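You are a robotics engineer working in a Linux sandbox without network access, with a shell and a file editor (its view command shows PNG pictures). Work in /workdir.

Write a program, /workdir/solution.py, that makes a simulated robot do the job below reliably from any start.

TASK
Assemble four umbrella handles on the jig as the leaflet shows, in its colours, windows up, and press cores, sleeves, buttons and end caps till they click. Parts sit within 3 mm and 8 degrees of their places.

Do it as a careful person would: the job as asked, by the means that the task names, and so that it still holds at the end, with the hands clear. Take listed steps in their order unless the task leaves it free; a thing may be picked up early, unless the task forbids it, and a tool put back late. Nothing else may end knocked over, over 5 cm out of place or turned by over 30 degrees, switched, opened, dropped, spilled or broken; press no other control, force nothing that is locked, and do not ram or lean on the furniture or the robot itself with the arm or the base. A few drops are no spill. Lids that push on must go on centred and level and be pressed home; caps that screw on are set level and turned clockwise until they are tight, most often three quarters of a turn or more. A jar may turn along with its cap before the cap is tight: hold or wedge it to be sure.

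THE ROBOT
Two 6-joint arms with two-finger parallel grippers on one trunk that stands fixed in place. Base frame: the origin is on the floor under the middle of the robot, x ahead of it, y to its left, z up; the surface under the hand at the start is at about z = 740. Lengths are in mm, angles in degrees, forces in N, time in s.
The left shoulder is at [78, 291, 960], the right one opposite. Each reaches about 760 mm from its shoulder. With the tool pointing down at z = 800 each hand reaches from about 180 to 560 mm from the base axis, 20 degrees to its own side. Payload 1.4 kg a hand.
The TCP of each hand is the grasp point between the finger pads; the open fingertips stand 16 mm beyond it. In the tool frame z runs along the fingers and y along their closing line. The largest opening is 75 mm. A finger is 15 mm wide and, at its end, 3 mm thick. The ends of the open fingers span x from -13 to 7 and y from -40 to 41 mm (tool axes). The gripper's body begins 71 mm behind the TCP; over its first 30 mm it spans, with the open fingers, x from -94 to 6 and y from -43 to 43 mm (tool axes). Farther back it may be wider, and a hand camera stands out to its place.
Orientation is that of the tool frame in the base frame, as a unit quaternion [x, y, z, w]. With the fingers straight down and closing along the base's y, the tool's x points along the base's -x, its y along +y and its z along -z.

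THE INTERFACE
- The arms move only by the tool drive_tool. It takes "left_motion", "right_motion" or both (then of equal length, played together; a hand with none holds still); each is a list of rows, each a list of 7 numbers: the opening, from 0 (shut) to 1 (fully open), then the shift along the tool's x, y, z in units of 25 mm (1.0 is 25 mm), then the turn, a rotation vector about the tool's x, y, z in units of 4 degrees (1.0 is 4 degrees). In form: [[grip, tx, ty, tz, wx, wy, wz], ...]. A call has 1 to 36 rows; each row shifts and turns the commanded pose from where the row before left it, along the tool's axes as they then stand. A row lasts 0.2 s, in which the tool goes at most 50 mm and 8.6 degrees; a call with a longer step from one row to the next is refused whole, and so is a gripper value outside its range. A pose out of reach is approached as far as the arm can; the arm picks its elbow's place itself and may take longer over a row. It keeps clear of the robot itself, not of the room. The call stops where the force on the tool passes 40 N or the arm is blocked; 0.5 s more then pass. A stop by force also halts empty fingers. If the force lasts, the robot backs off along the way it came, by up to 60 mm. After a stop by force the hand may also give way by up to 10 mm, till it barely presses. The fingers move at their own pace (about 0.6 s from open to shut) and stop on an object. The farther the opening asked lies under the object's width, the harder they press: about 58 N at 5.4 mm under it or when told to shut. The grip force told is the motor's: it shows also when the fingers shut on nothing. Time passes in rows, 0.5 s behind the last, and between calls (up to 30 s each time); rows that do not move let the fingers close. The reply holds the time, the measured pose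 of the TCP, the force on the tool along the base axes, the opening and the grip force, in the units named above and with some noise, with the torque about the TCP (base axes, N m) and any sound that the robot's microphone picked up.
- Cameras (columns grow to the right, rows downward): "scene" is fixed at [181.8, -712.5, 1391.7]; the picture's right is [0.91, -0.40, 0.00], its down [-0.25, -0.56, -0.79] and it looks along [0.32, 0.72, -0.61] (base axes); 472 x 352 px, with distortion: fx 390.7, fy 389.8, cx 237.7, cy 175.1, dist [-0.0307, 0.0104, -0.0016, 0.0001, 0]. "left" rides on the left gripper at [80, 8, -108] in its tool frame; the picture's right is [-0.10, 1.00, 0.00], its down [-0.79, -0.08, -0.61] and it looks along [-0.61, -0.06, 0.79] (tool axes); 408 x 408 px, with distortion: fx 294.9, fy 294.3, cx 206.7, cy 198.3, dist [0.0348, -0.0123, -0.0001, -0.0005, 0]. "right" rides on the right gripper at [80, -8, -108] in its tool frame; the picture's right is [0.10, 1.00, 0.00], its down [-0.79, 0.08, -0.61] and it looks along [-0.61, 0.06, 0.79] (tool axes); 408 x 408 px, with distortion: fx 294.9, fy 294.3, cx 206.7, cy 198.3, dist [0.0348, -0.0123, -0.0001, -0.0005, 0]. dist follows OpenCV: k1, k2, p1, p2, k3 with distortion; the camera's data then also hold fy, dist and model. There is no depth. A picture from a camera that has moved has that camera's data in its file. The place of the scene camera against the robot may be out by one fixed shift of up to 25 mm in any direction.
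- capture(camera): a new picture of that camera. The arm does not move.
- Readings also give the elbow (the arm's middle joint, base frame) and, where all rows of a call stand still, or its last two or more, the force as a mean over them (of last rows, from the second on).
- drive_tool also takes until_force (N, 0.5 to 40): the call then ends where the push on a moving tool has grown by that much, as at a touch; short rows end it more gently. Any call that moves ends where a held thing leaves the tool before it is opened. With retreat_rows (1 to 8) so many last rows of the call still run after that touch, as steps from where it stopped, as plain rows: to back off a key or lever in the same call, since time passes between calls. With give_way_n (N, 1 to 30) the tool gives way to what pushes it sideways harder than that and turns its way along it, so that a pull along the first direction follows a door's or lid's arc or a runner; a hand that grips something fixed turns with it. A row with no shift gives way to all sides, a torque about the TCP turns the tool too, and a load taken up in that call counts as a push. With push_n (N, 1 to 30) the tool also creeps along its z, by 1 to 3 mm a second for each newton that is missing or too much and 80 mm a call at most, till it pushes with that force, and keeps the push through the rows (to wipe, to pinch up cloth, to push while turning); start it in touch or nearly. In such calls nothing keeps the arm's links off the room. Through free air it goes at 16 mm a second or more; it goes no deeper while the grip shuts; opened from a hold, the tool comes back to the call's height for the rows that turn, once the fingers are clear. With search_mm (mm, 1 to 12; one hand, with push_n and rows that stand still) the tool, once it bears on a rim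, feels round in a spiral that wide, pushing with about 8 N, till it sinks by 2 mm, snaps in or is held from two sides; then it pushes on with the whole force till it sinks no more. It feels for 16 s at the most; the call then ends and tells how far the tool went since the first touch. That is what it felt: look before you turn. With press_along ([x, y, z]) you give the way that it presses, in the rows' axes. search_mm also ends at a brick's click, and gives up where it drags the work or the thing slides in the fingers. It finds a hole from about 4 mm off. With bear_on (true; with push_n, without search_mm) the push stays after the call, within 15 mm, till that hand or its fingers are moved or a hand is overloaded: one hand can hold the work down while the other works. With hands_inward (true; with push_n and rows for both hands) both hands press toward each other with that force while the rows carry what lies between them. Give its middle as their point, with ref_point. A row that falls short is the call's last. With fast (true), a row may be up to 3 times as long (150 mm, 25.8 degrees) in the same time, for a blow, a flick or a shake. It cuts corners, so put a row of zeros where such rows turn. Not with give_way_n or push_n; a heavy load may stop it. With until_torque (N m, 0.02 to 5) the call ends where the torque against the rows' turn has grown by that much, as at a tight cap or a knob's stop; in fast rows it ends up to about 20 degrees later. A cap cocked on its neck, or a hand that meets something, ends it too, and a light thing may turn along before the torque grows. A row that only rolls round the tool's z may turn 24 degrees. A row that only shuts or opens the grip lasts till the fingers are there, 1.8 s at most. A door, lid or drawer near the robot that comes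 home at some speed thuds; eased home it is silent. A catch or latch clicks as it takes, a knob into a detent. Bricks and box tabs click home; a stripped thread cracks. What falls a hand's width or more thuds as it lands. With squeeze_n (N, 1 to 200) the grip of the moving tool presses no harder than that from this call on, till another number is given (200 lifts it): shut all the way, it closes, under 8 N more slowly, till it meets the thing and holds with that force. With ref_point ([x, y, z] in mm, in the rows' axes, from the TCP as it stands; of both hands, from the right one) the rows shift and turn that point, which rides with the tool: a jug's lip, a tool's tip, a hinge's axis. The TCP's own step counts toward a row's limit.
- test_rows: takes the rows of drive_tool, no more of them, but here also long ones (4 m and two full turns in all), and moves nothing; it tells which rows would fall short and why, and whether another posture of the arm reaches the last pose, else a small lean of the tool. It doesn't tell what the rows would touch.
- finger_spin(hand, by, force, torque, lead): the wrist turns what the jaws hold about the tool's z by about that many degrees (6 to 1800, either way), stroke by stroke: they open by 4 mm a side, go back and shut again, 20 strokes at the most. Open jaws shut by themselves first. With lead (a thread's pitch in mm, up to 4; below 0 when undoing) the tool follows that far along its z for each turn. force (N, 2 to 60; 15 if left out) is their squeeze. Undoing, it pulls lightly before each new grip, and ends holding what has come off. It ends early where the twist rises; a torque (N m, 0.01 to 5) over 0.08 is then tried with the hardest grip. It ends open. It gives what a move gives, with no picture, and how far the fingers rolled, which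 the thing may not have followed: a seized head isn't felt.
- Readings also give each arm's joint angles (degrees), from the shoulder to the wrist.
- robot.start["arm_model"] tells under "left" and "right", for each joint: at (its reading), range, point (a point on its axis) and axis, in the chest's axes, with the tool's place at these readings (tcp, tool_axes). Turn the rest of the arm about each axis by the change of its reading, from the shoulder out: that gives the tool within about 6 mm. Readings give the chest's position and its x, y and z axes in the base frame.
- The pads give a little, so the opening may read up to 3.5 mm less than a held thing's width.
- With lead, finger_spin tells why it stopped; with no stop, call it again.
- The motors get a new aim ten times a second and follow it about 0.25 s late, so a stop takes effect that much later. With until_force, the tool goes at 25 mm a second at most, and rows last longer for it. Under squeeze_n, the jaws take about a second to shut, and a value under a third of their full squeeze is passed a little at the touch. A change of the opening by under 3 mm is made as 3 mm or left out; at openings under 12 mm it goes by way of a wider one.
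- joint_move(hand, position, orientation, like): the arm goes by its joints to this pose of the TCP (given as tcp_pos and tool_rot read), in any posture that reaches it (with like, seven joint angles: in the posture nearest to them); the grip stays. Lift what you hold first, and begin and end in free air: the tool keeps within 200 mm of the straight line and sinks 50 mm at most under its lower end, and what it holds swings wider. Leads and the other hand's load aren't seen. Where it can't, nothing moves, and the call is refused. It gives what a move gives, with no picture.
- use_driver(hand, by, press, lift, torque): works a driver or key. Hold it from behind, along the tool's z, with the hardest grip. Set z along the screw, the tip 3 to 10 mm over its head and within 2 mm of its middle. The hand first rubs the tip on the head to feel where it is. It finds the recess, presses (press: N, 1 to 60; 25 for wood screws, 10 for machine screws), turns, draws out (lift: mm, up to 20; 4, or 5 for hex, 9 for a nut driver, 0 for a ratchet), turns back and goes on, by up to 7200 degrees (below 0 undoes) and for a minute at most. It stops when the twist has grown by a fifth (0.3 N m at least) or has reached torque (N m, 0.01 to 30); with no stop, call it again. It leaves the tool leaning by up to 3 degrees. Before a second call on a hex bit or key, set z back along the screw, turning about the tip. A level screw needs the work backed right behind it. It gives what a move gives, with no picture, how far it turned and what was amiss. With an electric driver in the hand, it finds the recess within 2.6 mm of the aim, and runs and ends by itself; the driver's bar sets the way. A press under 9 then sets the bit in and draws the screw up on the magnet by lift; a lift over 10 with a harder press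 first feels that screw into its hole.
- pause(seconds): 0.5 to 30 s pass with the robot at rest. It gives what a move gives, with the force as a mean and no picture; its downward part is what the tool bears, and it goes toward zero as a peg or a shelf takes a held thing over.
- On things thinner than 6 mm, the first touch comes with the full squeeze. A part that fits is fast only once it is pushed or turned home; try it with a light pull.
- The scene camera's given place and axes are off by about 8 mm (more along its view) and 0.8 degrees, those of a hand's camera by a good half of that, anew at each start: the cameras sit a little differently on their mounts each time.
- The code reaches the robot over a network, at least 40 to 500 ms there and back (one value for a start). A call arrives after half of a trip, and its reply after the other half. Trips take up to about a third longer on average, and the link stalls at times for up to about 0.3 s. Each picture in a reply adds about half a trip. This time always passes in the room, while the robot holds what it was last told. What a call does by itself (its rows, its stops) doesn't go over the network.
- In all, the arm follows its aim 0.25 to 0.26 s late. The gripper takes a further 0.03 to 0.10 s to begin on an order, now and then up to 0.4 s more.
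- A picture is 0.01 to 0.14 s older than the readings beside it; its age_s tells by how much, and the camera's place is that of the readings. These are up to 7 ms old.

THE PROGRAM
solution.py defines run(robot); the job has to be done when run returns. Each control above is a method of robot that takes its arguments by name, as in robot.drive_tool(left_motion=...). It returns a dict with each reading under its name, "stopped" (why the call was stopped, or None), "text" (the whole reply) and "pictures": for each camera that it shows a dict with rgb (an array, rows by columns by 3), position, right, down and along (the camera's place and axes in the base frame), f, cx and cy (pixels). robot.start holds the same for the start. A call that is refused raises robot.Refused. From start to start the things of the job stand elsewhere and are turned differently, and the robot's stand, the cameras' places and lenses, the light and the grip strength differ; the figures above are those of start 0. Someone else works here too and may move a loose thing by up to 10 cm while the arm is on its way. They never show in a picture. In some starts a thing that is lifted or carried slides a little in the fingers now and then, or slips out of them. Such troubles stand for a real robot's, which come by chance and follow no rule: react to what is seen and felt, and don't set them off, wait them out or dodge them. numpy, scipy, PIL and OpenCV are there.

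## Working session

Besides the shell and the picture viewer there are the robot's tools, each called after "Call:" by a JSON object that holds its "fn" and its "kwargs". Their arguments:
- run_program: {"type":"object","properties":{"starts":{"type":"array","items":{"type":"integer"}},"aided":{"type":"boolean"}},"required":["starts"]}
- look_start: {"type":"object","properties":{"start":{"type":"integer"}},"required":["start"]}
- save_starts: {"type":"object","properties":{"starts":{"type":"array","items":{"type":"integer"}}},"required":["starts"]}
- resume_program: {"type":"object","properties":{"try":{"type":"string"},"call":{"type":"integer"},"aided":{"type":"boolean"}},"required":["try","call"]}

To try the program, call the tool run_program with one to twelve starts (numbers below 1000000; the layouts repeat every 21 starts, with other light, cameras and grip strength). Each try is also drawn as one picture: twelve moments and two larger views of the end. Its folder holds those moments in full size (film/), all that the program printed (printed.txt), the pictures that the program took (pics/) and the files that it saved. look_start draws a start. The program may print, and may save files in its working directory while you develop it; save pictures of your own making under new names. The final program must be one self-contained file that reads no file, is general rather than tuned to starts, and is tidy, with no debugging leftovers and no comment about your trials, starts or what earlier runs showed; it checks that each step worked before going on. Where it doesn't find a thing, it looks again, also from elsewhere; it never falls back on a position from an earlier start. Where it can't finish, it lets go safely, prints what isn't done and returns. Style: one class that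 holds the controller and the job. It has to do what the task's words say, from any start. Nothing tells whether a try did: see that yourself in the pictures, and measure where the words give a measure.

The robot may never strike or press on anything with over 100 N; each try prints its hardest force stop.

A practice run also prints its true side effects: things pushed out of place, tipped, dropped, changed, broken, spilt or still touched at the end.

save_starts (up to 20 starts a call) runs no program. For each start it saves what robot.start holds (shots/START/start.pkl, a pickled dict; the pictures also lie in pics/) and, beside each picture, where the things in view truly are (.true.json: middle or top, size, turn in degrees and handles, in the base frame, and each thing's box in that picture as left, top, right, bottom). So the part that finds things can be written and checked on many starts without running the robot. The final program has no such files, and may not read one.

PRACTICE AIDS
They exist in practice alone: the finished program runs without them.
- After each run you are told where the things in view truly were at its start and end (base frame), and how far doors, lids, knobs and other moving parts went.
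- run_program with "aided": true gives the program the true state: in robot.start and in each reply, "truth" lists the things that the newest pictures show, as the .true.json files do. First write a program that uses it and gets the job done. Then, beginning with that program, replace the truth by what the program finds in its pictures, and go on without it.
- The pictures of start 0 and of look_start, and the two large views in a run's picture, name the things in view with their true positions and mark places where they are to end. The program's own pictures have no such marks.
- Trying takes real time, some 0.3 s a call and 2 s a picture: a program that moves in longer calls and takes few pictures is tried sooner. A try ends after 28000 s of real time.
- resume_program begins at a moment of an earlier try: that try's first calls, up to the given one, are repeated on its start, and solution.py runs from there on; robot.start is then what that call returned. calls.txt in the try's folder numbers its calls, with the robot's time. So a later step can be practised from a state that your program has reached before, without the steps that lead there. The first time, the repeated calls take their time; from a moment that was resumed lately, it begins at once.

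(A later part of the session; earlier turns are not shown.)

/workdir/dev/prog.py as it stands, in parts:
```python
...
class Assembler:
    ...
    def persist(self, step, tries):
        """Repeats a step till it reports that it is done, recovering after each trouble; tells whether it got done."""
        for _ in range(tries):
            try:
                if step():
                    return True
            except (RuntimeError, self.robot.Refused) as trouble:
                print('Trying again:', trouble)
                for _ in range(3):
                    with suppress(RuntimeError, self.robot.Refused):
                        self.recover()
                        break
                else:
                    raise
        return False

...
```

```bash
cd /workdir; for s in 28 31 36 38 39 40 29 43 37 27; do echo "#### $s"; grep -E "^==|Trying|Not done|Stopped|ABORT|Trace|All four|STAGED" runs/025_start$s/out.txt | sed -E 's/ t [0-9]+ cpu.*//; s/Trying again: /! /; s/  call /@/; s/^== //; s/  STAGED (\w+ \w+).*/st:\1/' | tr '\n' ';' | cut -c1-2200; echo; done
```

```text
#### 28
clear@122;st:beige catch;core 0@142;core 1@280;core 2@321;core 3@373;! the fingers do not get round the core;core 3@391;! the fingers do not get round the core;core 3@409;catch 0@455;! the catch does not go down;catch 0@524;catch 0@536;! the catch does not go in;catch 0@667;! the catch is not where it was seen;catch 0@675;! the fingers missed the catch;catch 0@692;st:beige catch;catch 0@718;! the arm met something on its way;catch 0@727;st:beige catch;catch 0@752;! the catch does not go in;catch 0@885;! the fingers missed the catch;catch 0@904;st:beige catch;catch 0@933;st:beige catch;catch 0@957;! the catch does not go in;catch 0@1087;! the catch does not go in;catch 1@1222;catch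 2@1264;! the fingers do not get round the catch;catch 2@1283;! the fingers do not get round the catch;catch 2@1301;st:beige catch;catch 2@1329;catch 3@1380;catch 3@1438;! the arm met something on its way;catch 3@1442;! the arm met something on its way;catch 3@1498;sleeve 1@1592;sleeve 2@1651;sleeve 3@1699;button 1@1740;! the arm met something on its way;button 1@1763;button 1@1777;button 1@1834;! the fingers do not get round the button;button 1@1898;st:white button;button 1@2027;! the fingers missed the button;button 1@2048;st:white button;button 1@2075;! the fingers do not get round the button;button 1@2095;st:white button;button 1@2123;st:white button;button 1@2151;ABORT;

#### 31
clear@82;! the catch is not where it was seen;clear@93;! the catch is not where it was seen;clear@103;! the catch is not where it was seen;clear@113;! the catch is not where it was seen;clear@123;! the catch is not where it was seen;clear@132;! the catch is not where it was seen;clear@150;! the catch is not where it was seen;clear@159;! the catch is not where it was seen;core 0@168;core 1@312;core 2@361;core 3@415;catch 0@457;catch 1@540;catch 2@623;! the catch is not where it was seen;catch 2@641;! the catch is not where it was seen;catch 2@651;! the catch is not where it was seen;catch 2@661;catch 2@673;st:beige catch;catch 2@693;catch 3@724;! the catch is not where it was seen;catch 3@780;! the catch is not where it was seen;catch 3@798;! no hand can take the catch;catch 3@805;! the catch is not where it was seen;catch 3@813;! no hand can take the catch;catch 3@819;! no hand can take the catch;catch 3@825;! the catch is not where it was seen;catch 3@834;! no hand can take the catch;catch 3@841;! no hand can take the catch;catch 3@847;! no hand can take the catch;catch 3@853;! no hand can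 take the catch;catch 3@859;! the catch is not where it was seen;catch 3@868;! the catch is not where it was seen;catch 3@877;! the catch is not where it was seen;clear@888;! no hand can take the catch;clear@894;! no hand can take the catch;clear@901;! no hand can take the catch;clear@908;! no hand can take the catch;clear@919;! no hand can take the catch;clear@926;! no hand can take the catch;clear@933;! the catch is not where it was seen;clear@941;! no hand can take the catch;sleeve 0@947;sleeve 1@1034;sleeve 2@1090;button 0@1163;st:red button;button 0@1193;button 1@1250;! the fingers missed the button;! the fingers missed the button;! the fingers missed the button;button 1@1395;button 1@1408;button 1@1467;button 1@1528;button 1@1588;! no hand can take the button;button 1@1641;button 1@1653;button 1@1714;button 1@1774;button 1@1834;button 1@1893;button 1@1953;! the button is not where it was seen;button 1@2014;button 2@2027;! the fingers do not get round the button;st:black button;button 2@2152;st:black button;button 2@2178;! the fingers do not get round the button;button 2@

#### 36
clear@73;! the arm met something on its way;clear@90;! the fingers do not get round the button;clear@110;! the arm met something on its way;clear@121;! the fingers do not get round the button;clear@141;! the fingers do not get round the button;clear@159;! the fingers do not get round the button;clear@177;! the fingers do not get round the button;clear@195;! the arm met something on its way;core 0@206;core 1@319;core 2@386;core 3@438;catch 0@485;catch 1@520;! the fingers do not get round the catch;catch 1@539;st:beige catch;catch 1@564;catch 2@593;st:beige catch;catch 2@620;catch 3@667;st:beige catch;catch 3@694;clear@829;! no hand can take the button;clear@840;! no hand can take the button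;clear@854;clear@925;! no hand can take the button;clear@931;st:black button;sleeve 0@959;sleeve 1@1049;sleeve 2@1106;sleeve 3@1155;button 0@1213;st:red button;button 0@1235;button 1@1304;button 2@1407;button 2@1420;button 2@1477;button 2@1536;button 2@1593;button 2@1652;button 2@1711;! no hand can take the button;button 2@1770;button 2@1782;button 2@1839;button 2@1897;button 2@1955;button 2@2012;button 2@2069;button 3@2127;! the fingers do not get round the button;button 3@2146;! the fingers do not get round the button;button 3@2165;! the fingers do not get round the button;button 3@2184;! the fingers do not get round the button;ABORT;

#### 38
clear@76;st:black button;! the button is not where it was seen;clear@109;! the button is not where it was seen;clear@123;st:yellow button;core 0@153;st:black core;core 0@179;core 1@228;core 2@284;core 3@332;catch 0@377;catch 1@411;catch 2@443;catch 3@523;st:beige catch;catch 3@545;sleeve 0@580;sleeve 1@641;sleeve 2@693;sleeve 3@748;button 0@799;st:red button;button 0@823;! the button is not where it was seen;button 0@832;button 1@899;st:white button;button 1@1012;st:white button;button 1@1040;! the fingers do not get round the button;button 1@1058;! the arm met something on its way;button 1@1067;! the arm met something on its way;button 1@1076;st:white button;button 1@1101;! the fingers do not get round the button;button 1@1120;st:white button;button 1@1143;! the fingers do not get round the button;button 1@1161;st:white button;button 1@1187;! the fingers do not get round the button;button 1@1205;st:white button;button 1@1230;! the arm met something on its way;button 1@1237;st:white button;button 2@1261;! the fingers do not get round the button;button 2@1281;button 3@1348;! the fingers do not get round the button;button 3@1368;!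 the fingers do not get round the button;button 3@1387;! the fingers do not get round the button;button 3@1406;! the fingers do not get round the button;button 3@1425;! the fingers missed the button;button 3@1446;! the fingers do not get round the button;button 3@1465;! the fingers do not get round the button;button 3@1484;! the fingers do not get round the button;button 3@1503;! the fingers do not get round the button;button 3@1522;! the fingers do not get round the button;button 3@1541;! the fingers do not get round the button;button 3@1559;st:yellow button;button 3@1653;st:yellow button;button 3@1676;! the fingers do not get round the button;cap 0@1696;cap 2@1744;Not done: button of handle 2, button of handle 4, cap of handle 2, cap of handle 4;end@1785;

#### 39
clear@78;! a pose is out of reach;clear@91;! the button is not where it was seen;clear@101;core 0@109;core 1@159;core 2@207;core 3@257;catch 0@306;catch 1@356;catch 2@403;catch 3@434;catch 3@446;catch 3@506;catch 3@566;catch 3@626;catch 3@686;catch 3@733;catch 3@780;catch 3@827;catch 3@874;catch 3@921;catch 3@968;catch 3@1015;catch 3@1062;sleeve 0@1109;sleeve 1@1181;sleeve 2@1264;button 0@1342;! the arm met something on its way;Stopped: the arm met something on its way;Not done: catch of handle 4, sleeve of handle 4, button of handle 1, button of handle 2, button of handle 3, button of handle 4, cap of handle 1, cap of handle 2, cap of handle 3, cap of handle 4;end@1352;

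#### 40
clear@128;st:black button;core 0@152;core 1@196;st:black core;core 1@220;core 2@270;core 3@313;catch 0@356;! the catch does not go in;catch 0@481;! the catch does not go in;catch 0@593;! the catch does not go in;catch 0@709;! the catch does not go in;catch 0@821;! the catch does not go in;catch 0@939;! the catch does not go down;catch 0@1061;catch 0@1073;st:beige catch;catch 0@1094;catch 0@1106;! the fingers do not get round the catch;catch 0@1124;st:beige catch;catch 0@1146;st:beige catch;catch 0@1172;! the catch does not go in;catch 0@1307;! the catch does not go in;catch 1@1443;! the fingers missed the catch;catch 1@1462;st:beige catch;catch 1@1489;catch 2@1524;! the fingers do not get round the catch;catch 2@1543;st:beige catch;catch 2@1570;catch 3@1621;sleeve 1@1704;sleeve 2@1774;sleeve 3@1828;! the arm met something on its way;sleeve 3@1846;! the sleeve does not go home;sleeve 3@2047;button 1@2102;ABORT;

#### 29
clear@93;st:beige catch;! the catch is not where it was seen;clear@127;! the catch is not where it was seen;clear@135;! the catch is not where it was seen;clear@147;! the catch is not where it was seen;clear@158;st:beige catch;core 0@254;! the core does not go in;core 0@393;core 1@542;st:black core;core 1@564;core 2@606;core 3@650;catch 0@704;catch 1@774;catch 2@806;catch 3@836;catch 3@896;catch 3@956;catch 3@1003;catch 3@1063;catch 3@1110;catch 3@1157;catch 3@1204;catch 3@1251;catch 3@1298;catch 3@1345;catch 3@1392;catch 3@1439;catch 3@1486;sleeve 0@1533;sleeve 1@1695;! the sleeve does not go in;sleeve 1@1844;! the fingers do not get round the sleeve;sleeve 1@1864;! the fingers do not get round the sleeve;sleeve 1@1884;! the fingers do not get round the sleeve;sleeve 1@1902;st:blue sleeve;sleeve 1@1930;! the fingers do not get round the sleeve;sleeve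 1@1949;st:blue sleeve;sleeve 1@1977;! the fingers do not get round the sleeve;sleeve 1@1996;st:blue sleeve;sleeve 1@2024;! the fingers do not get round the sleeve;sleeve 1@2043;! the fingers do not get round the sleeve;sleeve 1@2061;! the fingers do not get round the sleeve;sleeve 1@2081;! the fingers do not get round the sleeve;sleeve 1@2101;! the fingers do not get round the sleeve;sleeve 2@2121;ABORT;

#### 43
clear@78;! the button is not where it was seen;clear@93;! the fingers do not get round the button;clear@112;! the button is not where it was seen;clear@123;! the button is not where it was seen;clear@134;! the fingers do not get round the button;clear@153;! the button is not where it was seen;clear@162;! the button is not where it was seen;clear@172;! the fingers do not get round the button;core 0@190;core 1@238;core 2@289;core 3@396;catch 0@470;catch 1@512;catch 2@549;catch 3@580;clear@629;! the fingers do not get round the button;clear@647;st:black button;! the button is not where it was seen;clear@683;! a pose is out of reach;clear@695;! the fingers do not get round the button;clear@715;! the fingers do not get round the button;clear@734;! the fingers do not get round the button;clear@753;! the button is not where it was seen;clear@762;st:red button;sleeve 0@789;sleeve 1@878;sleeve 2@927;sleeve 3@987;! the sleeve does not go home;sleeve 3@1204;! the fingers do not get round the sleeve;sleeve 3@1222;st:teal sleeve;sleeve 3@1244;button 0@1298;button 1@1365;st:white button;button 1@1393;button 2@1453;button 3@1511;cap 0@1580;! the fingers do not get round the cap;cap 0@1599;cap 1@1657;cap 2@1698;cap 3@1753;All four handles are assembled.;end@1814;

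#### 37
clear@75;st:beige catch;! the button is not where it was seen;clear@111;st:white button;! the button is not where it was seen;clear@148;! the button is not where it was seen;clear@156;! the button is not where it was seen;clear@164;! the button is not where it was seen;clear@174;! the fingers do not get round the button;clear@192;! the button is not where it was seen;clear@200;st:red button;core 0@227;core 1@279;core 2@332;core 3@377;catch 0@431;catch 1@519;catch 2@571;st:beige catch;catch 2@597;catch 3@632;st:beige catch;catch 3@653;sleeve 0@701;sleeve 1@747;sleeve 2@799;sleeve 3@857;button 0@917;button 1@972;button 2@1036;button 3@1108;cap 0@1169;cap 1@1215;cap 2@1260;cap 3@1306;All four handles are assembled.;end@1359;

#### 27
core 0@139;core 1@190;st:black core;core 1@212;core 2@261;core 3@311;catch 0@352;catch 1@390;catch 2@487;st:beige catch;catch 2@511;catch 3@560;sleeve 0@635;sleeve 1@680;sleeve 2@788;sleeve 3@841;button 0@883;st:red button;button 0@911;button 1@973;st:white button;button 1@1000;button 2@1056;st:black button;button 2@1077;button 3@1145;! the button does not go in;button 3@1283;st:yellow button;button 3@1380;! the fingers do not get round the button;button 3@1398;st:yellow button;button 3@1419;st:yellow button;button 3@1442;st:yellow button;button 3@1463;! the button does not go in;button 3@1602;st:yellow button;button 3@1719;st:yellow button;button 3@1747;st:yellow button;button 3@1774;! the fingers do not get round the button;button 3@1792;! the button is not where it was seen;button 3@1802;! the fingers do not get round the button;button 3@1820;! the fingers do not get round the button;cap 0@1838;cap 1@1882;cap 2@1951;Not done: button of handle 4, cap of handle 4;end@1999;
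```

```bash
cd /workdir && sed -n '/== button 1  call 899/,/== button 2  call 1261/p' runs/025_start38/out.txt | grep -v "^      " | cut -c1-190 | head -130
```

```text
== button 1  call 899 t 1432 cpu 60 MB 290
  inspect[899+5] white button (432 -467 748) yaw 166 tilt 87 s0.72 -> (434 -468 741) yaw 164 tilt 3 s0.77 | true white button (461 -464 744) yaw -15.0 tilt 0
  pick[904] right cost 3.3 w 11.2 open 25.2 [ -3.    0.   17.3   0.  -25.    0. ] tool [ -0. -25. -17.]
   locate[906] button Q 0.70 [-1.9   0.43  1.46  0.25  3.1  -0.6 ]  | true white button (461 -464 744) yaw -15.0 tilt 0
   locate[908] button Q 0.72 [-0.72  1.78  0.61 -0.4   1.17  0.34]  | true white button (461 -464 744) yaw -15.0 tilt 0
   locate[910] button Q 0.68 [-1.5  -1.08  1.22 -0.83  1.56  0.24]  | true white button (461 -464 744) yaw -15.0 tilt 0
   floor -2.86
   settle 0.69 in 4
   grip[918] gap 10.3 Q 0.54 [-0.32 -0.51  0.55 -0.04 -1.61  0.26] 
  mount[918]
   grip[920] gap 10.3 Q 0.61 [-0.87 -0.02  0.87 -0.03 -1.55  0.06] 
   jig[920] True Q 0.71 [ 4.58 -2.34  1.32  0.19 -0.09 -0.24]
   grip[922] gap 10.3 Q 0.66 [-1.05  0.11  0.86  0.01 -1.79 -0.03] 
   jig[922] True Q 0.65 [-2.11  0.74  0.3  -0.1   0.18  0.11]
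   slide 5.4 (-14.7 -3.5) r[-0.   0.1 -0.3] -> 4.4 (-14.7 -2.8) r[ 0.4 -0.3 -0.2]
   touch 0.37
   slide 4.0 (-14.1 -2.8) r[ 0.4 -0.3 -0.2] -> 3.6 (-16.4 -5.8) r[-0.2  0.1 -0.3]
   grip[927] gap 10.3 Q 0.21 [-0.   -0.01  0.02 -0.07 -0.37  0.  ] 
   jig[927] True Q 0.64 [ 5.09 -2.39  0.96  0.18 -0.31 -0.38]
   settle 4.84 in 4
   grip[932] gap 10.3 Q 0.44 [-0.05 -0.02 -0.04  0.03 -0.35  0.01] 
   jig[932] True Q 0.63 [ 0.44 -0.28  0.21  0.06  0.06 -0.07]
   settle 4.79 in 4
   slide 3.5 (-1.8 -1.1) r[ 1.1 -0.   0.1] -> 2.5 (-3.6 -0.5) r[ 1.3 -0.1  0.2]
   nudge (2.2, 1.3) 2.5 (-4.2 0.2) r[ 1.7 -0.4  0.2]
  entered[938] [0. 0.]
   jig[942] True Q 0.66 [-3.27  0.5  -0.18 -0.09  0.34  0.08]
   settle 2.43 in 3
   poke [-0.62  0.07 -0.06]
   nudge (4, 2) 
  press[964] False at [30. -0. -0.] of 35.0 [-1.14  1.97  0.72]
  BUTTON[941] False  | true white button (494 59 804) yaw 0.0 tilt 3 seat [491.42  52.65 802.88]
   jig[967] True Q 0.70 [-0.97  0.19 -0.14 -0.05  0.1   0.09]
   settle 0.77 in 3
   poke [-0.89 -1.44 -0.6 ]
   nudge (4, 2) 
  press[989] False at [30. -0. -0.] of 35.0 [-0.6  -2.69 -0.44]
  BUTTON[966] False  | true white button (493 60 804) yaw -1.0 tilt 4 seat [491.3   52.73 802.87]
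  stage? white button (491 53 804) yaw -3 tilt 180 s0.77 direct None
  pick[991] left cost 6.1 w 16.3 open 30.3 [   0.     4.5  -14.7 -110.4  110.4   29.6] tool [-24. -23. -91.]
   locate[994] button Q 0.47 [-2.62 -0.37 -0.54 -1.95 -1.21  1.03]  | true white button (493 59 804) yaw 0.0 tilt 4
   locate[996] button Q 0.58 [ 1.46  1.87 -2.1   1.99  1.   -0.35]  | true white button (493 59 804) yaw 0.0 tilt 4
   locate[998] button Q 0.67 [-0.49  2.87 -0.85  3.17  0.45  0.01]  | true white button (493 59 804) yaw 0.0 tilt 4
   settle 0.79 in 2
   grip[1003] gap 15.4 Q 0.57 [-0.24 -1.18  0.36 -1.07 -0.11  0.13] 
   settle 2.05 in 2
  STAGED white button (387 197 758) yaw -15 tilt 110 s0.77 call 1012
  MOUNTED button 1 clicks 9
== button 1  call 1012 t 1605 cpu 69 MB 290
  inspect[1012+4] white button (387 197 758) yaw -15 tilt 110 s0.77 -> (389 202 744) yaw -30 tilt 91 s0.66 | true white button (384 204 746) yaw 152.0 tilt 90
  stage? white button (389 202 744) yaw -30 tilt 91 s0.66 direct None
  pick[1016] left cost 6.3 w 16.3 open 30.3 [  0.   14.1   5.1 -55.8 -55.8 -76.9] tool [  19.   12. -119.]
   locate[1018] button Q 0.70 [ 1.14 -2.02 -0.18 -2.41 -1.69  0.12]  | true white button (384 204 746) yaw 152.0 tilt 90
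   locate[1020] button Q 0.62 [-0.25 -1.53 -0.04 -1.05  0.94 -0.01]  | true white button (384 204 746) yaw 152.0 tilt 90
   locate[1022] button Q 0.66 [ 0.14  3.14 -0.7   1.84 -0.83  0.57]  | true white button (384 204 746) yaw 152.0 tilt 90
   settle 2.77 in 6
   grip[1031] gap 15.4 Q 0.66 [-0.   -0.67 -1.23  1.55  0.19 -0.05] 
   settle 0.69 in 2
  STAGED white button (442 575 750) yaw 149 tilt 22 s0.66 call 1040
== button 1  call 1040 t 1653 cpu 72 MB 290
  inspect[1040+4] white button (442 575 750) yaw 149 tilt 22 s0.66 -> (439 561 746) yaw 128 tilt 88 s0.69 | true white button (413 571 746) yaw -47.0 tilt 90
  stage? white button (439 561 746) yaw 128 tilt 88 s0.69 direct None
  pick[1044] left cost 7.0 w 8.4 open 22.4 [ -0.5  15.   -0.    0.  127.3 127.3] tool [  1.  -4. -52.]
   locate[1046] button Q 0.72 [6.04 3.15 3.67 0.66 0.24 0.17]  | true white button (413 571 746) yaw -47.0 tilt 90
   locate[1048] button Q 0.73 [1.19 2.14 0.25 1.5  0.36 0.88]  | true white button (413 571 746) yaw -47.0 tilt 90
   locate[1050] button Q 0.71 [ 1.7   2.36 -0.28  0.93  0.3   0.21]  | true white button (413 571 746) yaw -47.0 tilt 90
   settle 12.06 in 6
Trying again: the fingers do not get round the button
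   in pick < shift_aside < fit_part < persist call 1056
== button 1  call 1058 t 1687 cpu 76 MB 290
   [1059] REPLY the left forearm leant on something, up to 12 N
   [1061] REPLY the left forearm leant on something, up to 9 N
  inspect[1058+4] white button (436 571 753) yaw 129 tilt 91 s0.69 -> (438 567 743) yaw 131 tilt 89 s0.66 | true white button (413 571 746) yaw -47.0 tilt 90
  stage? white button (438 567 743) yaw 131 tilt 89 s0.66 direct None
  pick[1062] left cost 7.6 w 8.4 open 22.4 [  0.5  15.   -0.  -90.   -0.    0. ] tool [  1.  -2. 131.]
   [1063] REPLY the left forearm leant on something, up to 24 N
   locate[1064] button Q 0.84 [ 0.39  1.71 -1.15 -1.46 -1.01 -0.97]  | true white button (413 571 746) yaw -47.0 tilt 90
   [1065] REPLY the left forearm leant on something, up to 33 N | stopped in row 6 (left hand): the arm was blocked (forearm on something outside); the commanded pose is now the measured one
Trying again: the arm met something on its way
   in steer < move < pick < shift_aside < fit_part < persist call 1065
   [1066] REPLY the left forearm leant on something, up to 7 N
== button 1  call 1067 t 1713 cpu 78 MB 290
   [1070] REPLY the left forearm leant on something, up to 14 N
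  inspect[1067+6] white button (437 566 745) yaw 130 tilt 87 s0.66 -> (439 567 744) yaw 133 tilt 90 s0.64 | true white button (413 571 746) yaw -47.0 tilt 90
  stage? white button (439 567 744) yaw 133 tilt 90 s0.64 direct None
  pick[1073] left cost 8.5 w 16.3 open 30.3 [  0.   15.    0.5 -69.3 -69.3 -69.3] tool [ 0.  0. 43.]
   [1074] REPLY the left forearm leant on something, up to 23 N | stopped in row 14 (left hand): the arm was blocked (forearm on something outside); the commanded pose is now the measured on
Trying again: the arm met something on its way
   in steer < move < travel < pick < shift_aside < fit_part < persist call 1074
== button 1  call 1076 t 1731 cpu 80 MB 290
   [1079] REPLY the left forearm leant on something, up to 10 N
   [1081] REPLY the left forearm leant on something, up to 8 N
  inspect[1076+6] white button (439 567 744) yaw 133 tilt 90 s0.64 -> (438 567 745) yaw 131 tilt 89 s0.69 | true white button (413 571 746) yaw -47.0 tilt 90
  stage? white button (438 567 745) yaw 131 tilt 89 s0.69 direct None
  pick[1082] left cost 8.4 w 16.3 open 30.3 [  0.   14.2  -6.  -94.8 -94.8 -48.3] tool [ 14. -35.  39.]
   locate[1084] button Q 0.58 [ 0.61  0.22 -4.84  0.56 -1.37  0.56]  | true white button (413 571 746) yaw -47.0 tilt 90
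   locate[1086] button Q 0.56 [-1.27 -1.1   1.7   0.23  0.58 -0.64]  | true white button (413 571 746) yaw -47.0 tilt 90
   locate[1088] button Q 0.64 [-0.65 -0.64  2.11 -2.    0.14 -0.52]  | true white button (413 571 746) yaw -47.0 tilt 90
   settle 0.97 in 4
   grip[1095] gap 15.4 Q 0.67 [ 0.02  0.2  -1.39 -0.83 -0.01 -0.03] 
   settle 0.89 in 0
  STAGED white button (337 29 745) yaw 41 tilt 88 s0.69 call 1101
== button 1  call 1101 t 1777 cpu 82 MB 290
  inspect[1101+4] white button (337 29 745) yaw 41 tilt 88 s0.69 -> (339 31 748) yaw 147 tilt 86 s0.67 | true white button (342 27 746) yaw -137.0 tilt 90
  stage? white button (339 31 748) yaw 147 tilt 86 s0.67 direct None
  pick[1105] right cost 4.1 w 11.2 open 25.2 [13.2  0.   7.1  0.  60.   0. ] tool [ 30. -14. 132.]
   locate[1108] button Q 0.35 [-3.42  6.81  3.42  3.07  1.43 -1.98]  | true white button (342 27 746) yaw -137.0 tilt 90
   locate[1110] button Q 0.32 [-0.87 -0.62 -0.12  0.96  0.15 -1.19]  | true white button (342 27 746) yaw -137.0 tilt 90
   locate[1112] button Q 0.11 [ 0.02 -1.87 -0.38  0.19 -0.64  0.06]  | true white button (342 27 746) yaw -137.0 tilt 90
   settle 5.51 in 6
Trying again: the fingers do not get round the button
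   in pick < shift_aside < fit_part < persist call 1118
== button 1  call 1120 t 1821 cpu 89 MB 290
  inspect[1120+5] white button (338 25 743) yaw 109 tilt 85 s0.67 -> (338 28 744) yaw 38 tilt 94 s0.65 | true white button (342 28 746) yaw -136.0 tilt 90
  stage? white button (338 28 744) yaw 38 tilt 94 s0.65 direct None
  pick[1125] left cost 6.6 w 16.3 open 30.3 [  0.   15.   -1.1 -73.7 -73.7 -66.3] tool [ -0.  -2. -52.]
   locate[1127] button Q 0.58 [ 1.71  0.89 -0.07  0.95  0.04  0.64]  | true white button (342 28 746) yaw -136.0 tilt 90
   locate[1129] button Q 0.63 [-0.33  0.53  0.32  0.85  0.88 -0.78]  | true white button (342 28 746) yaw -136.0 tilt 90
   locate[1131] button Q 0.54 [ 0.6   1.83 -0.81  0.16  0.1  -0.23]  | true white button (342 28 746) yaw -136.0 tilt 90
   settle 0.72 in 3
   grip[1137] gap 15.4 Q 0.40 [-0.   -0.48 -0.29  0.48  0.12 -0.11] 
   settle 0.56 in 0
  STAGED white button (386 198 745) yaw 8 tilt 94 s0.65 call 1143
== button 1  call 1143 t 1870 cpu 95 MB 290
  inspect[1143+4] white button (386 198 745) yaw 8 tilt 94 s0.65 -> (383 196 743) yaw 8 tilt 90 s0.64 | true white button (381 198 746) yaw -168.0 tilt 90
  stage? white button (383 196 743) yaw 8 tilt 90 s0.64 direct None
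  pick[1147] left cost 7.7 w 16.3 open 24.3 [  0.   14.1   5.1 -55.8 -55.8 -76.9] tool [ 14.  15. -81.]
   locate[1149] button Q 0.71 [ 2.76 -1.84 -0.17 -4.16 -1.94  0.7 ]  | true white button (381 198 746) yaw -168.0 tilt 90
   locate[1151] button Q 0.58 [ 0.45 -2.95 -0.07  1.09  1.58 -0.25]  | true white button (381 198 746) yaw -168.0 tilt 90
   locate[1153] button Q 0.59 [ 0.47  0.66  1.02  0.66 -0.04  0.35]  | true white button (381 198 746) yaw -168.0 tilt 90
```

```bash
cd /workdir && ls runs/025_start38 | grep -v state_ | head -20; sed -n '1045,1058p' runs/025_start38/calls.txt | cut -c1-250; ls runs/025_start38/pics | wc -l; cat dev/dv.py
```

```text
calls.txt
film
film.png
looks.pkl
out.txt
pics
printed.txt
solution.py
start.pkl
survey_0076.pkl
1045 1671.6 s drive_tool
1046 1671.9 s capture
1047 1673.6 s drive_tool
1048 1673.9 s capture
1049 1676.0 s drive_tool
1050 1676.3 s capture
1051 1677.6 s drive_tool
1052 1678.8 s drive_tool
1053 1680.0 s drive_tool
1054 1681.2 s drive_tool
1055 1682.3 s drive_tool
1056 1683.5 s drive_tool
1057 1685.9 s drive_tool
1058 1687.1 s drive_tool
854
import os; os.environ["OPENBLAS_NUM_THREADS"]="1"
import sys,pickle,glob,inspect,time
from prog import *
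cv2.setNumThreads(1)
np.set_printoptions(precision=2,suppress=True,linewidth=200)
def load(f): return pickle.load(open(f,'rb'))
def campose(p): return frame(Rotation.from_matrix(np.c_[p['right'],p['down'],p['along']]).as_matrix(),p['position'])
NOM={'right':twist([80.37,-8.28,-107.76,-30.58,-27.75,81.13]),'left':twist([78.79,7.66,-107.94,-28.45,-31.37,91.8])}
def draw(v,items,s=2,gamma=True,crop=None,size=None):
    im=v.lens['rgb'][:,:,::-1]
    if gamma: im=(255*(im/255.)**.6).astype(np.uint8)
    im=cv2.resize(np.ascontiguousarray(im),None,fx=s,fy=s,interpolation=cv2.INTER_CUBIC)
    for it in items:
        T,m=it[:2]; col=it[2] if len(it)>2 else (0,255,0)
        e=visible(v,T,m,it[3] if len(it)>3 else None)[0]
        for u in project(v.lens,apply(T,e[:,:3])): cv2.circle(im,tuple(np.round(((u+.5)*s-.5)*16).astype(int)),11,col,-1,cv2.LINE_AA,4)
    if size:
        c=project(v.lens,items[0][0][:3,3]) if crop is None else np.array(crop)
        im=cv2.getRectSubPix(im,(size,size),tuple(map(float,c*s)))
    return np.ascontiguousarray(im[::-1,::-1])
def grid(ims,cols):
    H=max(i.shape[0] for i in ims);W=max(i.shape[1] for i in ims);o=np.zeros((H*((len(ims)+cols-1)//cols),W*cols,3),np.uint8)
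    for k,i in enumerate(ims): o[k//cols*H:k//cols*H+i.shape[0],k%cols*W:k%cols*W+i.shape[1]]=i
    return o
def label(im,t): cv2.putText(im,t,(3,13),0,.45,(0,0,0),3); cv2.putText(im,t,(3,13),0,.45,(0,255,255),1); return im
def shapefit(items,build,fixed=(),widths=(2,1.5,1,1,1),sd=1.,par=None):
    """items: dict(v,T,T0,cov,[blk]); optimises poses T and the keyword parameters of build"""
    p0={k:v.default for k,v in inspect.signature(build).parameters.items()}; p0.update(par or {}); par=dict(p0); names=[k for k in par if k not in fixed]; N=len(names)
    for w in widths:
        m=build(**par); ms=[build(**{**par,k:par[k]+1e-3}) for k in names]
        H=np.eye(N)/sd**2; g=np.array([p0[k]-par[k] for k in names])/sd**2; back=[]; allr=[]
        for d in items:
            v,T=d['v'],d['T']; e,ix=visible(v,T,m,d.get('blk'))
            if len(e)<8: continue
            u,n,Jp=outline(v,T,e); r,q=match(v,u,n,w); Js=[]
            for m2 in ms:
                if len(m2.edges)!=len(m.edges): Js.append(0*r); continue
                de=(m2.edges-m.edges)[ix]/1e-3; dirn=(e[:,:3]-m.edges[ix,:3])/np.where(e[:,6:7]==0,1,e[:,6:7])
                Js.append((Jp[:,:3]*(de[:,:3]+dirn*de[:,6:7])).sum(1))
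            Js=np.stack(Js,1); ww=e[:,7]*q/(1+(2*r/w)**2)/(.7*w)**2; I=inv(d['cov'])
            A=Jp.T@(Jp*ww[:,None])+I; B=Jp.T@(Js*ww[:,None]); b=Jp.T@(ww*r)+I@untwist(inv(T)@d['T0'])
            H+=Js.T@(Js*ww[:,None])-B.T@inv(A)@B; g+=Js.T@(ww*r)-B.T@inv(A)@b; back.append((d,A,B,b)); allr.append(np.c_[ix,r,q])
            d['Q']=e[:,7]@(q*np.exp(-.5*(r/.8)**2))/e[:,7].sum()
        s=np.linalg.solve(H,g)
        for k,x in zip(names,s): par[k]+=x
        for d,A,B,b in back: d['T']=d['T']@twist(np.linalg.solve(A,b-B@s))
    print(', '.join('%s=%.2f'%(k,par[k]) for k in par)); print('  sd',np.sqrt(np.diag(inv(H)))); print('  Q',np.percentile([d.get('Q',0) for d in items],[0,10,50,90]))
    return par,np.vstack(allr)
import json
def looks(run,s):
    L=[]
    with open(glob.glob(f'/workdir/runs/{run}_start{s}')[0]+'/looks.pkl','rb') as f:
        while True:
            try: L.append(pickle.load(f)); L[-1]['dir']=f'/workdir/runs/{run}_start{s}'
            except EOFError: break
    P=sorted([f[:-4] for f in glob.glob(L[0]['dir']+'/pics/*.png') if '/000_' not in f],key=lambda f:int(f.split('/')[-1].split('_')[0])); N=sorted({d['n'] for d in L}); P=P[len(P)-len(N):]
    M=dict(zip(N,P))
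    for d in L: d['file']=M[d['n']]
    return L
def lview(d):
    b=d['file']; assert b.endswith(d['h']); p=json.load(open(b+'.json')); p['rgb']=cv2.imread(b+'.png')[:,:,::-1].copy()
    v=prepare(p,d['table']); v.pose=d['pose']; v.hand=d['h']; v.gap=d['gap']; v.joints=d['q']; v.command=d['c']; v.n=d['n']
    F=combine([(inv(d['camera']),finger_shape(d['gap']))]); v.blockers,v.free=F.planes,~cover(v,F.solids,3); return v
def state(run,s,n):
    A=Assembler.__new__(Assembler); vars(A).update(load(f'/workdir/runs/{run}_start{s}/state_{n:04d}.pkl')); K=part_kinds()
    for k in K: vars(A.kinds[k]).update(vars(K[k]))
    return A
```

```bash
cd /workdir && for s in 28 31 36 38 39 40 29 43 37 27; do echo "#### $s"; awk '/pick\[/{p=$0} /locate\[/{l=$0} /floor/{f=$0} /settle/{st=$0} /do not get round/{print substr(p,1,200); print "    " l; print "    " f st; f=""} /^==/{f=""}' runs/025_start$s/out.txt | sed -E 's/ +/ /g' | cut -c1-150 | head -15; done
```

```text
#### 28
 pick[377] right cost 0.7 w 33.2 open 47.2 [ 4.1 0. 6.1 0. -12. 0. ] tool [ 1. -10. 6.]
 locate[383] core Q 0.60 [-0.55 0.31 -0.75 0.08 -0.21 0.14] | true sprung core (284 -217 767) yaw -173.0 tilt 90
 settle 5.16 in 6
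 pick[395] right cost 3.3 w 33.2 open 47.2 [ 4.7 -1.1 6.5 10. -6. -0.5] tool [10. -4. 7.]
 locate[401] core Q 0.59 [ 0.01 0.47 -0.97 0.21 -0.35 -0.04] | true sprung core (284 -217 767) yaw -173.0 tilt 90
 settle 5.83 in 6
 pick[1269] right cost 0.6 w 22.5 open 36.5 [ -1.9 0. 16.1 0. -20. 0. ] tool [ -3. -20. -26.]
 locate[1275] catch Q 0.68 [-0.27 0.11 -1.7 -0.08 -0.09 0.29] | true beige catch (387 -348 753) yaw 155.0 tilt 0
 settle 5.79 in 6
 pick[1287] right cost 2.8 w 22.5 open 36.5 [ -7.4 0. 14.6 0. -45. 0. ] tool [-10. -43. -23.]
 locate[1293] catch Q 0.65 [-0.92 -0.94 -2.5 -0.13 -0.03 -0.07] | true beige catch (387 -348 753) yaw 155.0 tilt 0
 settle 6.93 in 6
 pick[1883] left cost 0.4 w 11.2 open 25.2 [ -1.3 0. 17.3 0. -15. 0. ] tool [ -4. -14. -28.]
 locate[1889] button Q 0.57 [-0.79 -0.19 0.71 -0.22 -0.52 0.22] | true white button (538 82 744) yaw -30.0 tilt 0
 floor -5.27 settle 5.60 in 6
#### 31
 pick[2115] right cost 6.2 w 16.3 open 30.3 [ 0. 4.5 -14.7 -110.4 110.4 29.6] tool [ 23. -24. 87.]
 locate[2121] button Q 0.65 [ 1.33 0.25 1.22 -0.01 -0.46 -0.86] | true black button (493 28 804) yaw 177.0 tilt 7
 floor 1.55 settle 7.23 in 6
 pick[2182] left cost 8.2 w 8.4 open 22.4 [ -0.5 15. -0. 0. 127.3 127.3] tool [-0. -2. 10.]
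 locate[2188] button Q 0.70 [ 0.05 -0.13 0.11 0.89 -0.3 0.08] | true black button (346 509 746) yaw -173.0 tilt 90
 settle 6.75 in 6
#### 36
 pick[96] left cost 9.5 w 19.2 open 33.2 [ -6.8 9.5 10.9 -22.4 -45.3 -53.1] tool [ 13. -47. 28.]
 locate[102] button Q 0.64 [ 0.84 0.02 -0.74 0.44 -0.58 0.65] | true black button (511 216 752) yaw 90.0 tilt 0
 settle 49.97 in 6
 pick[127] left cost 21.2 w 15.5 open 23.5 [ -6. 4.6 14.6 -16.3 18.4 155. ] tool [ 19. -3. -120.]
 locate[133] button Q 0.85 [ 1.51 -0.61 0.5 0.23 1.08 -0. ] | true black button (511 216 752) yaw 90.0 tilt 0
 settle 48.89 in 6
 pick[145] left cost 11.3 w 10.5 open 18.5 [ -2. 2.3 16.1 -8.4 -13. -175. ] tool [ 3. -13. -89.]
 locate[151] button Q 0.54 [-0.12 0.51 -1.19 -0.63 -0.04 -0.34] | true black button (511 216 752) yaw 90.0 tilt 0
 settle 54.72 in 6
 pick[163] left cost 16.1 w 12.2 open 20.2 [ -2.1 2.8 15.6 -9.4 18.8 172.5] tool [ 13. -4. -100.]
 locate[169] button Q 0.70 [ 0.44 -0.01 1.66 -1.24 -1.19 -0.09] | true black button (511 216 752) yaw 90.0 tilt 0
 settle 45.46 in 6
 pick[181] left cost 10.8 w 15.9 open 23.9 [ -9.4 5.3 11.8 -15.8 -41.8 -19.8] tool [ 17. -42. 63.]
 locate[187] button Q 0.60 [ 0.42 -0.02 -0.47 -0.11 -0.42 0.21] | true black button (511 216 752) yaw 90.0 tilt 0
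 settle 48.71 in 6
#### 38
 pick[1044] left cost 7.0 w 8.4 open 22.4 [ -0.5 15. -0. 0. 127.3 127.3] tool [ 1. -4. -52.]
 locate[1050] button Q 0.71 [ 1.7 2.36 -0.28 0.93 0.3 0.21] | true white button (413 571 746) yaw -47.0 tilt 90
 settle 12.06 in 6
 pick[1105] right cost 4.1 w 11.2 open 25.2 [13.2 0. 7.1 0. 60. 0. ] tool [ 30. -14. 132.]
 locate[1112] button Q 0.11 [ 0.02 -1.87 -0.38 0.19 -0.64 0.06] | true white button (342 27 746) yaw -137.0 tilt 90
 settle 5.51 in 6
 pick[1147] left cost 7.7 w 16.3 open 24.3 [ 0. 14.1 5.1 -55.8 -55.8 -76.9] tool [ 14. 15. -81.]
 locate[1153] button Q 0.59 [ 0.47 0.66 1.02 0.66 -0.04 0.35] | true white button (381 198 746) yaw -168.0 tilt 90
 settle 6.29 in 6
 pick[1191] left cost 6.6 w 16.3 open 30.3 [ 0. 14.7 4.5 -46.7 46.7 80.9] tool [ -3. -29. -7.]
 locate[1197] button Q 0.34 [-1.55 1.65 -0.03 -0.29 -0.54 -1.54] | true white button (343 492 746) yaw 84.0 tilt 90
 settle 6.59 in 6
 pick[1265] right cost 0.4 w 11.2 open 25.2 [ -1.3 0. 17.3 0. -15. 0. ] tool [ 8. -14. 47.]
 locate[1272] button Q 0.60 [ 0.52 3.29 -0.58 0.46 0.29 0.3 ] | true black button (305 139 744) yaw -131.0 tilt 0
 floor 0.49 settle 7.62 in 6
#### 39
#### 40
 pick[1110] right cost 1.6 w 17.2 open 31.2 [ 0. 11.8 19.2 -42.1 -42.1 -82.7] tool [ 12. 36. -35.]
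 locate[1116] catch Q 0.54 [-0.23 1.98 0.91 0.23 0.49 1.05] | true beige catch (257 -126 751) yaw 51.0 tilt 90
 settle 8.79 in 6
 pick[1529] right cost 0.3 w 17.2 open 31.2 [ 0. 9. 18.7 -37.5 -37.5 -84.2] tool [ 35. 30. -93.]
 locate[1535] catch Q 0.56 [-0.01 2.14 -0.27 -0.45 -0.38 0.9 ] | true beige catch (439 -411 751) yaw -11.0 tilt 90
 settle 12.68 in 6
#### 29
 pick[1849] left cost 0.1 w 39.3 open 53.3 [ -8.9 0. 6.1 0. -12. 0. ] tool [ -10. -13. -120.]
 locate[1856] sleeve Q 0.75 [ 1.01 -0.62 -0.29 -1.54 0.13 0.13] | true blue grip sleeve (330 21 760) yaw 62.0 tilt 90
 settle 6.85 in 6
 pick[1869] left cost 2.6 w 39.3 open 53.3 [-10.6 0. 4.3 0. -30. 0. ] tool [ -30. -24. -117.]
 locate[1876] sleeve Q 0.72 [-2.08 0.29 0.32 0.04 -0.13 0.26] | true blue grip sleeve (328 22 760) yaw 62.0 tilt 90
 settle 11.46 in 6
 pick[1888] left cost 2.6 w 39.3 open 53.3 [ -6.8 1.3 7.2 -10. 6. -0.5] tool [ 2. 9. -119.]
 locate[1894] sleeve Q 0.73 [-0.82 -2.36 0.77 0.17 0.08 -0.17] | true blue grip sleeve (322 25 760) yaw 56.0 tilt 90
 settle 9.56 in 6
 pick[1934] left cost 1.6 w 39.3 open 53.3 [ -8.9 1.1 6. -10. -12. 1. ] tool [ -18. -1. -103.]
 locate[1941] sleeve Q 0.03 [ 0.22 -0.58 0.9 0.12 0.11 -0. ] | true blue grip sleeve (321 18 760) yaw 166.0 tilt 90
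 settle 6.84 in 6
 pick[1981] left cost 3.0 w 39.3 open 53.3 [ -0.4 2.4 -6.6 -0. 177.3 31.3] tool [ -8. 9. -105.]
 locate[1988] sleeve Q 0.03 [ 0.05 -0.05 -0.08 0. -0.03 -0. ] | true blue grip sleeve (324 -40 760) yaw 167.0 tilt 90
 settle 15.34 in 6
#### 43
 pick[98] left cost 3.0 w 16.3 open 30.3 [ -0. -1.3 15.3 14.1 -14.1 89.2] tool [ -3. -17. -9.]
 locate[104] button Q 0.31 [ 2.45 0.59 -0.5 0.36 -0.57 0.76] | no truth near
 settle 16.76 in 6
 pick[139] right cost 14.7 w 16.2 open 24.2 [ -2.6 -2.2 15.9 22.7 4.1 -91.5] tool [ 21. 8. -81.]
 locate[145] button Q 0.92 [ 0.93 0.45 2.1 -0.18 0.29 0.06] | true red button (583 19 744) yaw 12.0 tilt 0
 settle 6.36 in 6
 pick[176] left cost 8.1 w 12.6 open 26.6 [ 1. -2.1 15.9 10.4 1.4 8.4] tool [ 8. -8. -90.]
 locate[182] button Q 0.75 [ 1.24 1.08 0.42 0.18 -0.23 -0.43] | true black button (579 226 744) yaw -99.0 tilt 0
 settle 9.37 in 6
 pick[633] right cost 15.6 w 19.1 open 27.1 [ -2.1 -3. 13.2 22.6 -40.3 64.9] tool [ 29. -35. 76.]
 locate[639] button Q 0.74 [ 0.91 -0.5 0.21 0.63 -1.26 0.03] | true red button (588 21 744) yaw 12.0 tilt 0
 settle 5.29 in 6
 pick[700] right cost 20.8 w 18.6 open 26.6 [ -2.5 -6.3 12.8 24.8 -37. 66.6] tool [ 29. -35. 76.]
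 locate[707] button Q 0.72 [ 2.04 -0.86 0.62 0.95 0.35 0.16] | true red button (589 20 744) yaw 11.0 tilt 0
 settle 6.88 in 6
#### 37
 pick[178] right cost 17.2 w 16.5 open 24.5 [ -7. -3. 14.1 5.4 -30. 25. ] tool [ 18. -26. 68.]
 locate[184] button Q 0.69 [ 0.5 -0.45 0.68 0.09 -1.08 -0.28] | true red button (583 -72 744) yaw -139.0 tilt 0
 settle 5.56 in 6
#### 27
 pick[1384] left cost 5.9 w 16.3 open 30.3 [ 0. 2.3 -15. -117.6 -117.6 -18.6] tool [-10. 12. 63.]
 locate[1390] button Q 0.80 [ 1.37 0.26 0.07 -0.76 -0.53 -0.05] | true yellow button (320 2 744) yaw 151.0 tilt 0
 settle 10.06 in 6
 pick[1778] left cost 6.5 w 16.3 open 30.3 [ 0. 4.5 -14.7 -110.4 110.4 29.6] tool [ 7. -33. 17.]
 locate[1784] button Q 0.97 [-0.14 0.13 1.19 -0.2 0.61 0.41] | true yellow button (519 461 744) yaw -73.0 tilt 180
 settle 5.05 in 6
 pick[1806] left cost 9.7 w 11.2 open 25.2 [ -2.1 0. -14.9 -0. -174. -0. ] tool [ -4. -1. 107.]
 locate[1812] button Q 0.91 [-1.25 0.99 -0.3 1.69 1.06 0.66] | true yellow button (519 461 744) yaw -73.0 tilt 180
 settle 5.57 in 6
 pick[1824] left cost 12.3 w 11.2 open 25.2 [ 0.5 -0. -15. -180. 0. 0. ] tool [ 0. -1. -74.]
 locate[1830] button Q 0.85 [-1.84 1.08 0.79 -1.18 0.85 -0.52] | true yellow button (519 461 744) yaw -73.0 tilt 180
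 settle 5.79 in 6
```

```bash
cd /workdir && sed -n '/== catch 0  call 356/,/== catch 0  call 481/p' runs/025_start40/out.txt | grep -v "^      " | grep -v "grip\[\|jig\[" | cut -c1-170 | head -50;  sed -n '/== catch 0  call 356/,/== catch 0  call 481/p' runs/025_start40/out.txt | grep  "grip\[\|jig\[" | head -12;  sed -n '/== core 0  call 152/,/== core 1  call 196/p' runs/025_start40/out.txt | grep -v "^      " | cut -c1-170
```

```text
== catch 0  call 356 t 621 cpu 47 MB 293
  inspect[356+5] beige catch (383 122 752) yaw -169 tilt 1 s0.84 -> (379 128 755) yaw -172 tilt 1 s0.82 | true beige catch (397 122 753) yaw 5.0 tilt 0
  pick[361] left cost 0.0 w 22.5 open 36.5 [ -0.8   0.   15.8   0.  -10.    0. ] tool [ 0. -9.  8.]
   locate[363] catch Q 0.68 [ 5.92 -3.18 -0.89  0.59 -2.34  1.17]  | true beige catch (397 122 753) yaw 5.0 tilt 0
   locate[365] catch Q 0.65 [-1.18 -1.18 -0.72 -0.07 -0.44  0.12]  | true beige catch (397 122 753) yaw 5.0 tilt 0
   locate[367] catch Q 0.67 [-0.95  0.03  0.05 -0.08  0.07 -0.79]  | true beige catch (397 122 753) yaw 5.0 tilt 0
   settle 0.37 in 6
  mount[376]
   settle 0.63 in 4
   settle 0.79 in 2
   slide 23.2 (-0.8 0.2) r[-1.1 -0.5 -0.1] -> 22.3 (-1.6 0.8) r[-1.  -0.5 -0. ]
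   nudge (2.2, 1.3) 22.2 (-1.4 1.1) r[-0.9 -0.6 -0.1]
   touch 0.69
   settle 0.77 in 2
   slide 22.8 (-0.1 0.2) r[ 0.6 -0.3  0.5] -> 21.6 (0.0 0.3) r[ 0.6 -0.5  0.6]
   nudge (2.2, 1.3) 21.6 (0.1 1.0) r[ 0.6 -0.5  0.6]
   settle 1.60 in 4
   slide 22.1 (-0.1 -0.7) r[-0.  -0.2  0. ] -> 22.4 (-0.4 -0.8) r[-0.  -0.2  0. ]
   nudge (2.2, 1.3) 22.2 (-0.2 -0.6) r[ 0.  -0.2 -0. ]
   settle 3.30 in 4
   slide 23.7 (-0.0 0.2) r[ 0.1  0.3 -0. ] -> 21.5 (-1.9 0.8) r[ 0.3  0.5 -0. ]
   nudge (2.2, 1.3) 21.3 (-1.8 0.7) r[ 0.3  0.5 -0.1]
   settle 3.45 in 4
   slide 21.3 (1.1 0.2) r[-0.1  0.2  0.6] -> 18.6 (0.7 2.0) r[ 0.4 -0.   0.6]
   nudge (2.2, 1.3) 18.7 (0.9 1.8) r[ 0.4 -0.1  0.5]
   settle 0.94 in 1
   slide 22.1 (2.6 -1.6) r[-0.6  0.1 -0.1] -> 22.5 (3.3 -1.4) r[-0.5 -0.1 -0.2]
   nudge (2.2, 1.3) 22.4 (3.5 -1.5) r[-0.4 -0.2 -0.3]
   settle 2.81 in 4
   slide 22.7 (0.6 -0.7) r[ 0.3 -0.2  0.5] -> 23.2 (-0.3 -0.7) r[ 0.5 -0.2  0.4]
   nudge (2.2, 1.3) 23.2 (-0.1 0.0) r[ 0.5 -0.2  0.6]
   settle 3.03 in 4
   slide 20.6 (1.2 -0.2) r[0.6 0.2 0.3] -> 22.3 (1.8 0.0) r[ 0.7 -0.1  0.1]
   nudge (2.2, 1.3) 22.5 (1.9 -0.5) r[ 0.7 -0.2  0.1]
   settle 2.50 in 4
   slide 22.9 (0.6 -1.2) r[ 0.4  0.4 -0.1] -> 23.6 (0.9 -1.0) r[ 0.4  0.3 -0.1]
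   nudge (2.2, 1.3) 23.4 (0.9 -1.5) r[ 0.4  0.3 -0.1]
   settle 0.68 in 1
   slide 22.7 (-0.1 -1.4) r[-0.1 -0.  -0.3] -> 23.6 (0.5 -1.1) r[-0.1 -0.2 -0.3]
   nudge (2.2, 1.3) 23.4 (0.8 -1.6) r[-0.1 -0.3 -0.4]
   settle 0.77 in 2
   slide 24.0 (-1.0 -0.7) r[0.1 0.  0.1] -> 22.7 (-2.2 -0.7) r[0.  0.2 0.1]
   nudge (2.2, 1.3) 22.9 (-2.2 -1.2) r[ 0.2  0.1 -0.1]
   settle 1.27 in 4
   slide 24.7 (-0.3 0.2) r[ 0.2 -0.   0.6] -> 22.0 (-1.6 0.7) r[ 0.2 -0.   0.6]
   nudge (2.2, 1.3) 22.0 (-1.4 0.3) r[ 0.3 -0.1  0.6]
Trying again: the catch does not go in
   in enter < mount < fit_part < persist call 469
   settle 2.23 in 2
== catch 0  call 481 t 802 cpu 52 MB 293
   grip[376] gap 21.8 Q 0.70 [0.39 0.03 0.46 0.39 0.08 0.31] 
   grip[378] gap 21.8 Q 0.67 [ 0.15 -0.02  0.64  0.39  0.23  0.07] 
   jig[378] False Q 0.39 [ 0.  0.  0. -0.  0.  0.]
   grip[380] gap 21.8 Q 0.69 [-0.14 -0.05  0.99  0.23  0.25  0.11] 
   jig[380] False Q 0.39 [ 0.  0.  0. -0. -0. -0.]
   grip[382] gap 21.8 Q 0.67 [ 0.53 -0.05  0.27  0.19 -0.13  0.1 ] 
   jig[382] True Q 0.72 [ 5.88 -2.44  0.04  0.34 -0.91 -0.06]
   grip[387] gap 21.8 Q 0.68 [-0.14 -0.06  1.01  0.11  0.    0.01] 
   jig[387] True Q 0.70 [ 0.44 -0.33  0.07  0.01 -0.05  0.03]
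   grip[393] gap 21.8 Q 0.64 [0.   0.02 0.04 0.   0.04 0.  ] 
   jig[393] True Q 0.70 [ 0.14 -0.74  0.03  0.08 -0.09 -0.08]
   grip[399] gap 21.8 Q 0.59 [-0.    0.02  0.01 -0.04 -0.06  0.12] 
== core 0  call 152 t 317 cpu 36 MB 287
  inspect[152+5] black core (337 -106 764) yaw 3 tilt 1 s0.90 -> (337 -103 762) yaw 3 tilt 1 s0.87 | true sprung core (346 -110 767) yaw -180.0 tilt 90
  pick[157] left cost 0.6 w 33.2 open 47.2 [  2.9   0.9   4.9  -9.9 -23.9   2.1] tool [ -8. -24.   5.]
   locate[160] core Q 0.59 [-1.39 -9.01  9.62 -3.35 -1.65  1.25]  | true sprung core (346 -110 767) yaw -180.0 tilt 90
   locate[162] core Q 0.57 [-2.61 -0.    1.01 -0.17  0.66 -0.12]  | true sprung core (346 -110 767) yaw -180.0 tilt 90
   locate[164] core Q 0.54 [-0.86  2.58  0.65  1.15  1.03  0.89]  | true sprung core (346 -110 767) yaw 92.0 tilt 90
   settle 0.81 in 2
   grip[169] gap 33.0 Q 0.49 [-0.15  0.05  0.09  2.34 -0.31 -0.38] 
  mount[169]
   grip[171] gap 33.0 Q 0.51 [-0.24  0.07  0.19  1.75 -0.4  -0.36] 
   jig[171] True Q 0.47 [ 3.13 -0.78  2.12 -0.34 -0.34  0.18]
   grip[174] gap 33.0 Q 0.52 [-0.16  0.03  0.14  2.06 -0.27 -0.49] 
   jig[174] True Q 0.52 [ 0.29 -0.03  0.19 -0.07 -0.07  0.07]
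   grip[176] gap 33.0 Q 0.51 [-0.09  0.01  0.12  2.26 -0.29 -0.47] 
   jig[176] True Q 0.57 [ 0.24 -0.18  0.12 -0.11 -0.03  0.07]
   settle 0.53 in 1
   grip[178] gap 33.0 Q 0.52 [-0.14  0.02  0.15  2.09 -0.25 -0.45] 
   jig[178] True Q 0.56 [-0.07  0.1  -0.25 -0.04  0.02  0.05]
   settle 0.94 in 0
   slide 12.0 (0.1 -0.1) r[-0.2 -0.   0.1] -> 3.5 (-0.4 -0.0) r[-0.3 -0.1 -0. ]
  entered[179] [0.   0.25]
   slide 3.5 (-0.4 -0.0) r[-0.3 -0.1 -0. ] -> -2.2 (-0.5 0.4) r[-0.   0.1 -0.2]
   [192] REPLY heard: snap
  press[193] True at [21.71  2.17 -3.76] of 20.7 [ 1.54 -0.75 -0.06]
  MOUNTED core 0 clicks 1
== core 1  call 196 t 386 cpu 38 MB 293
```

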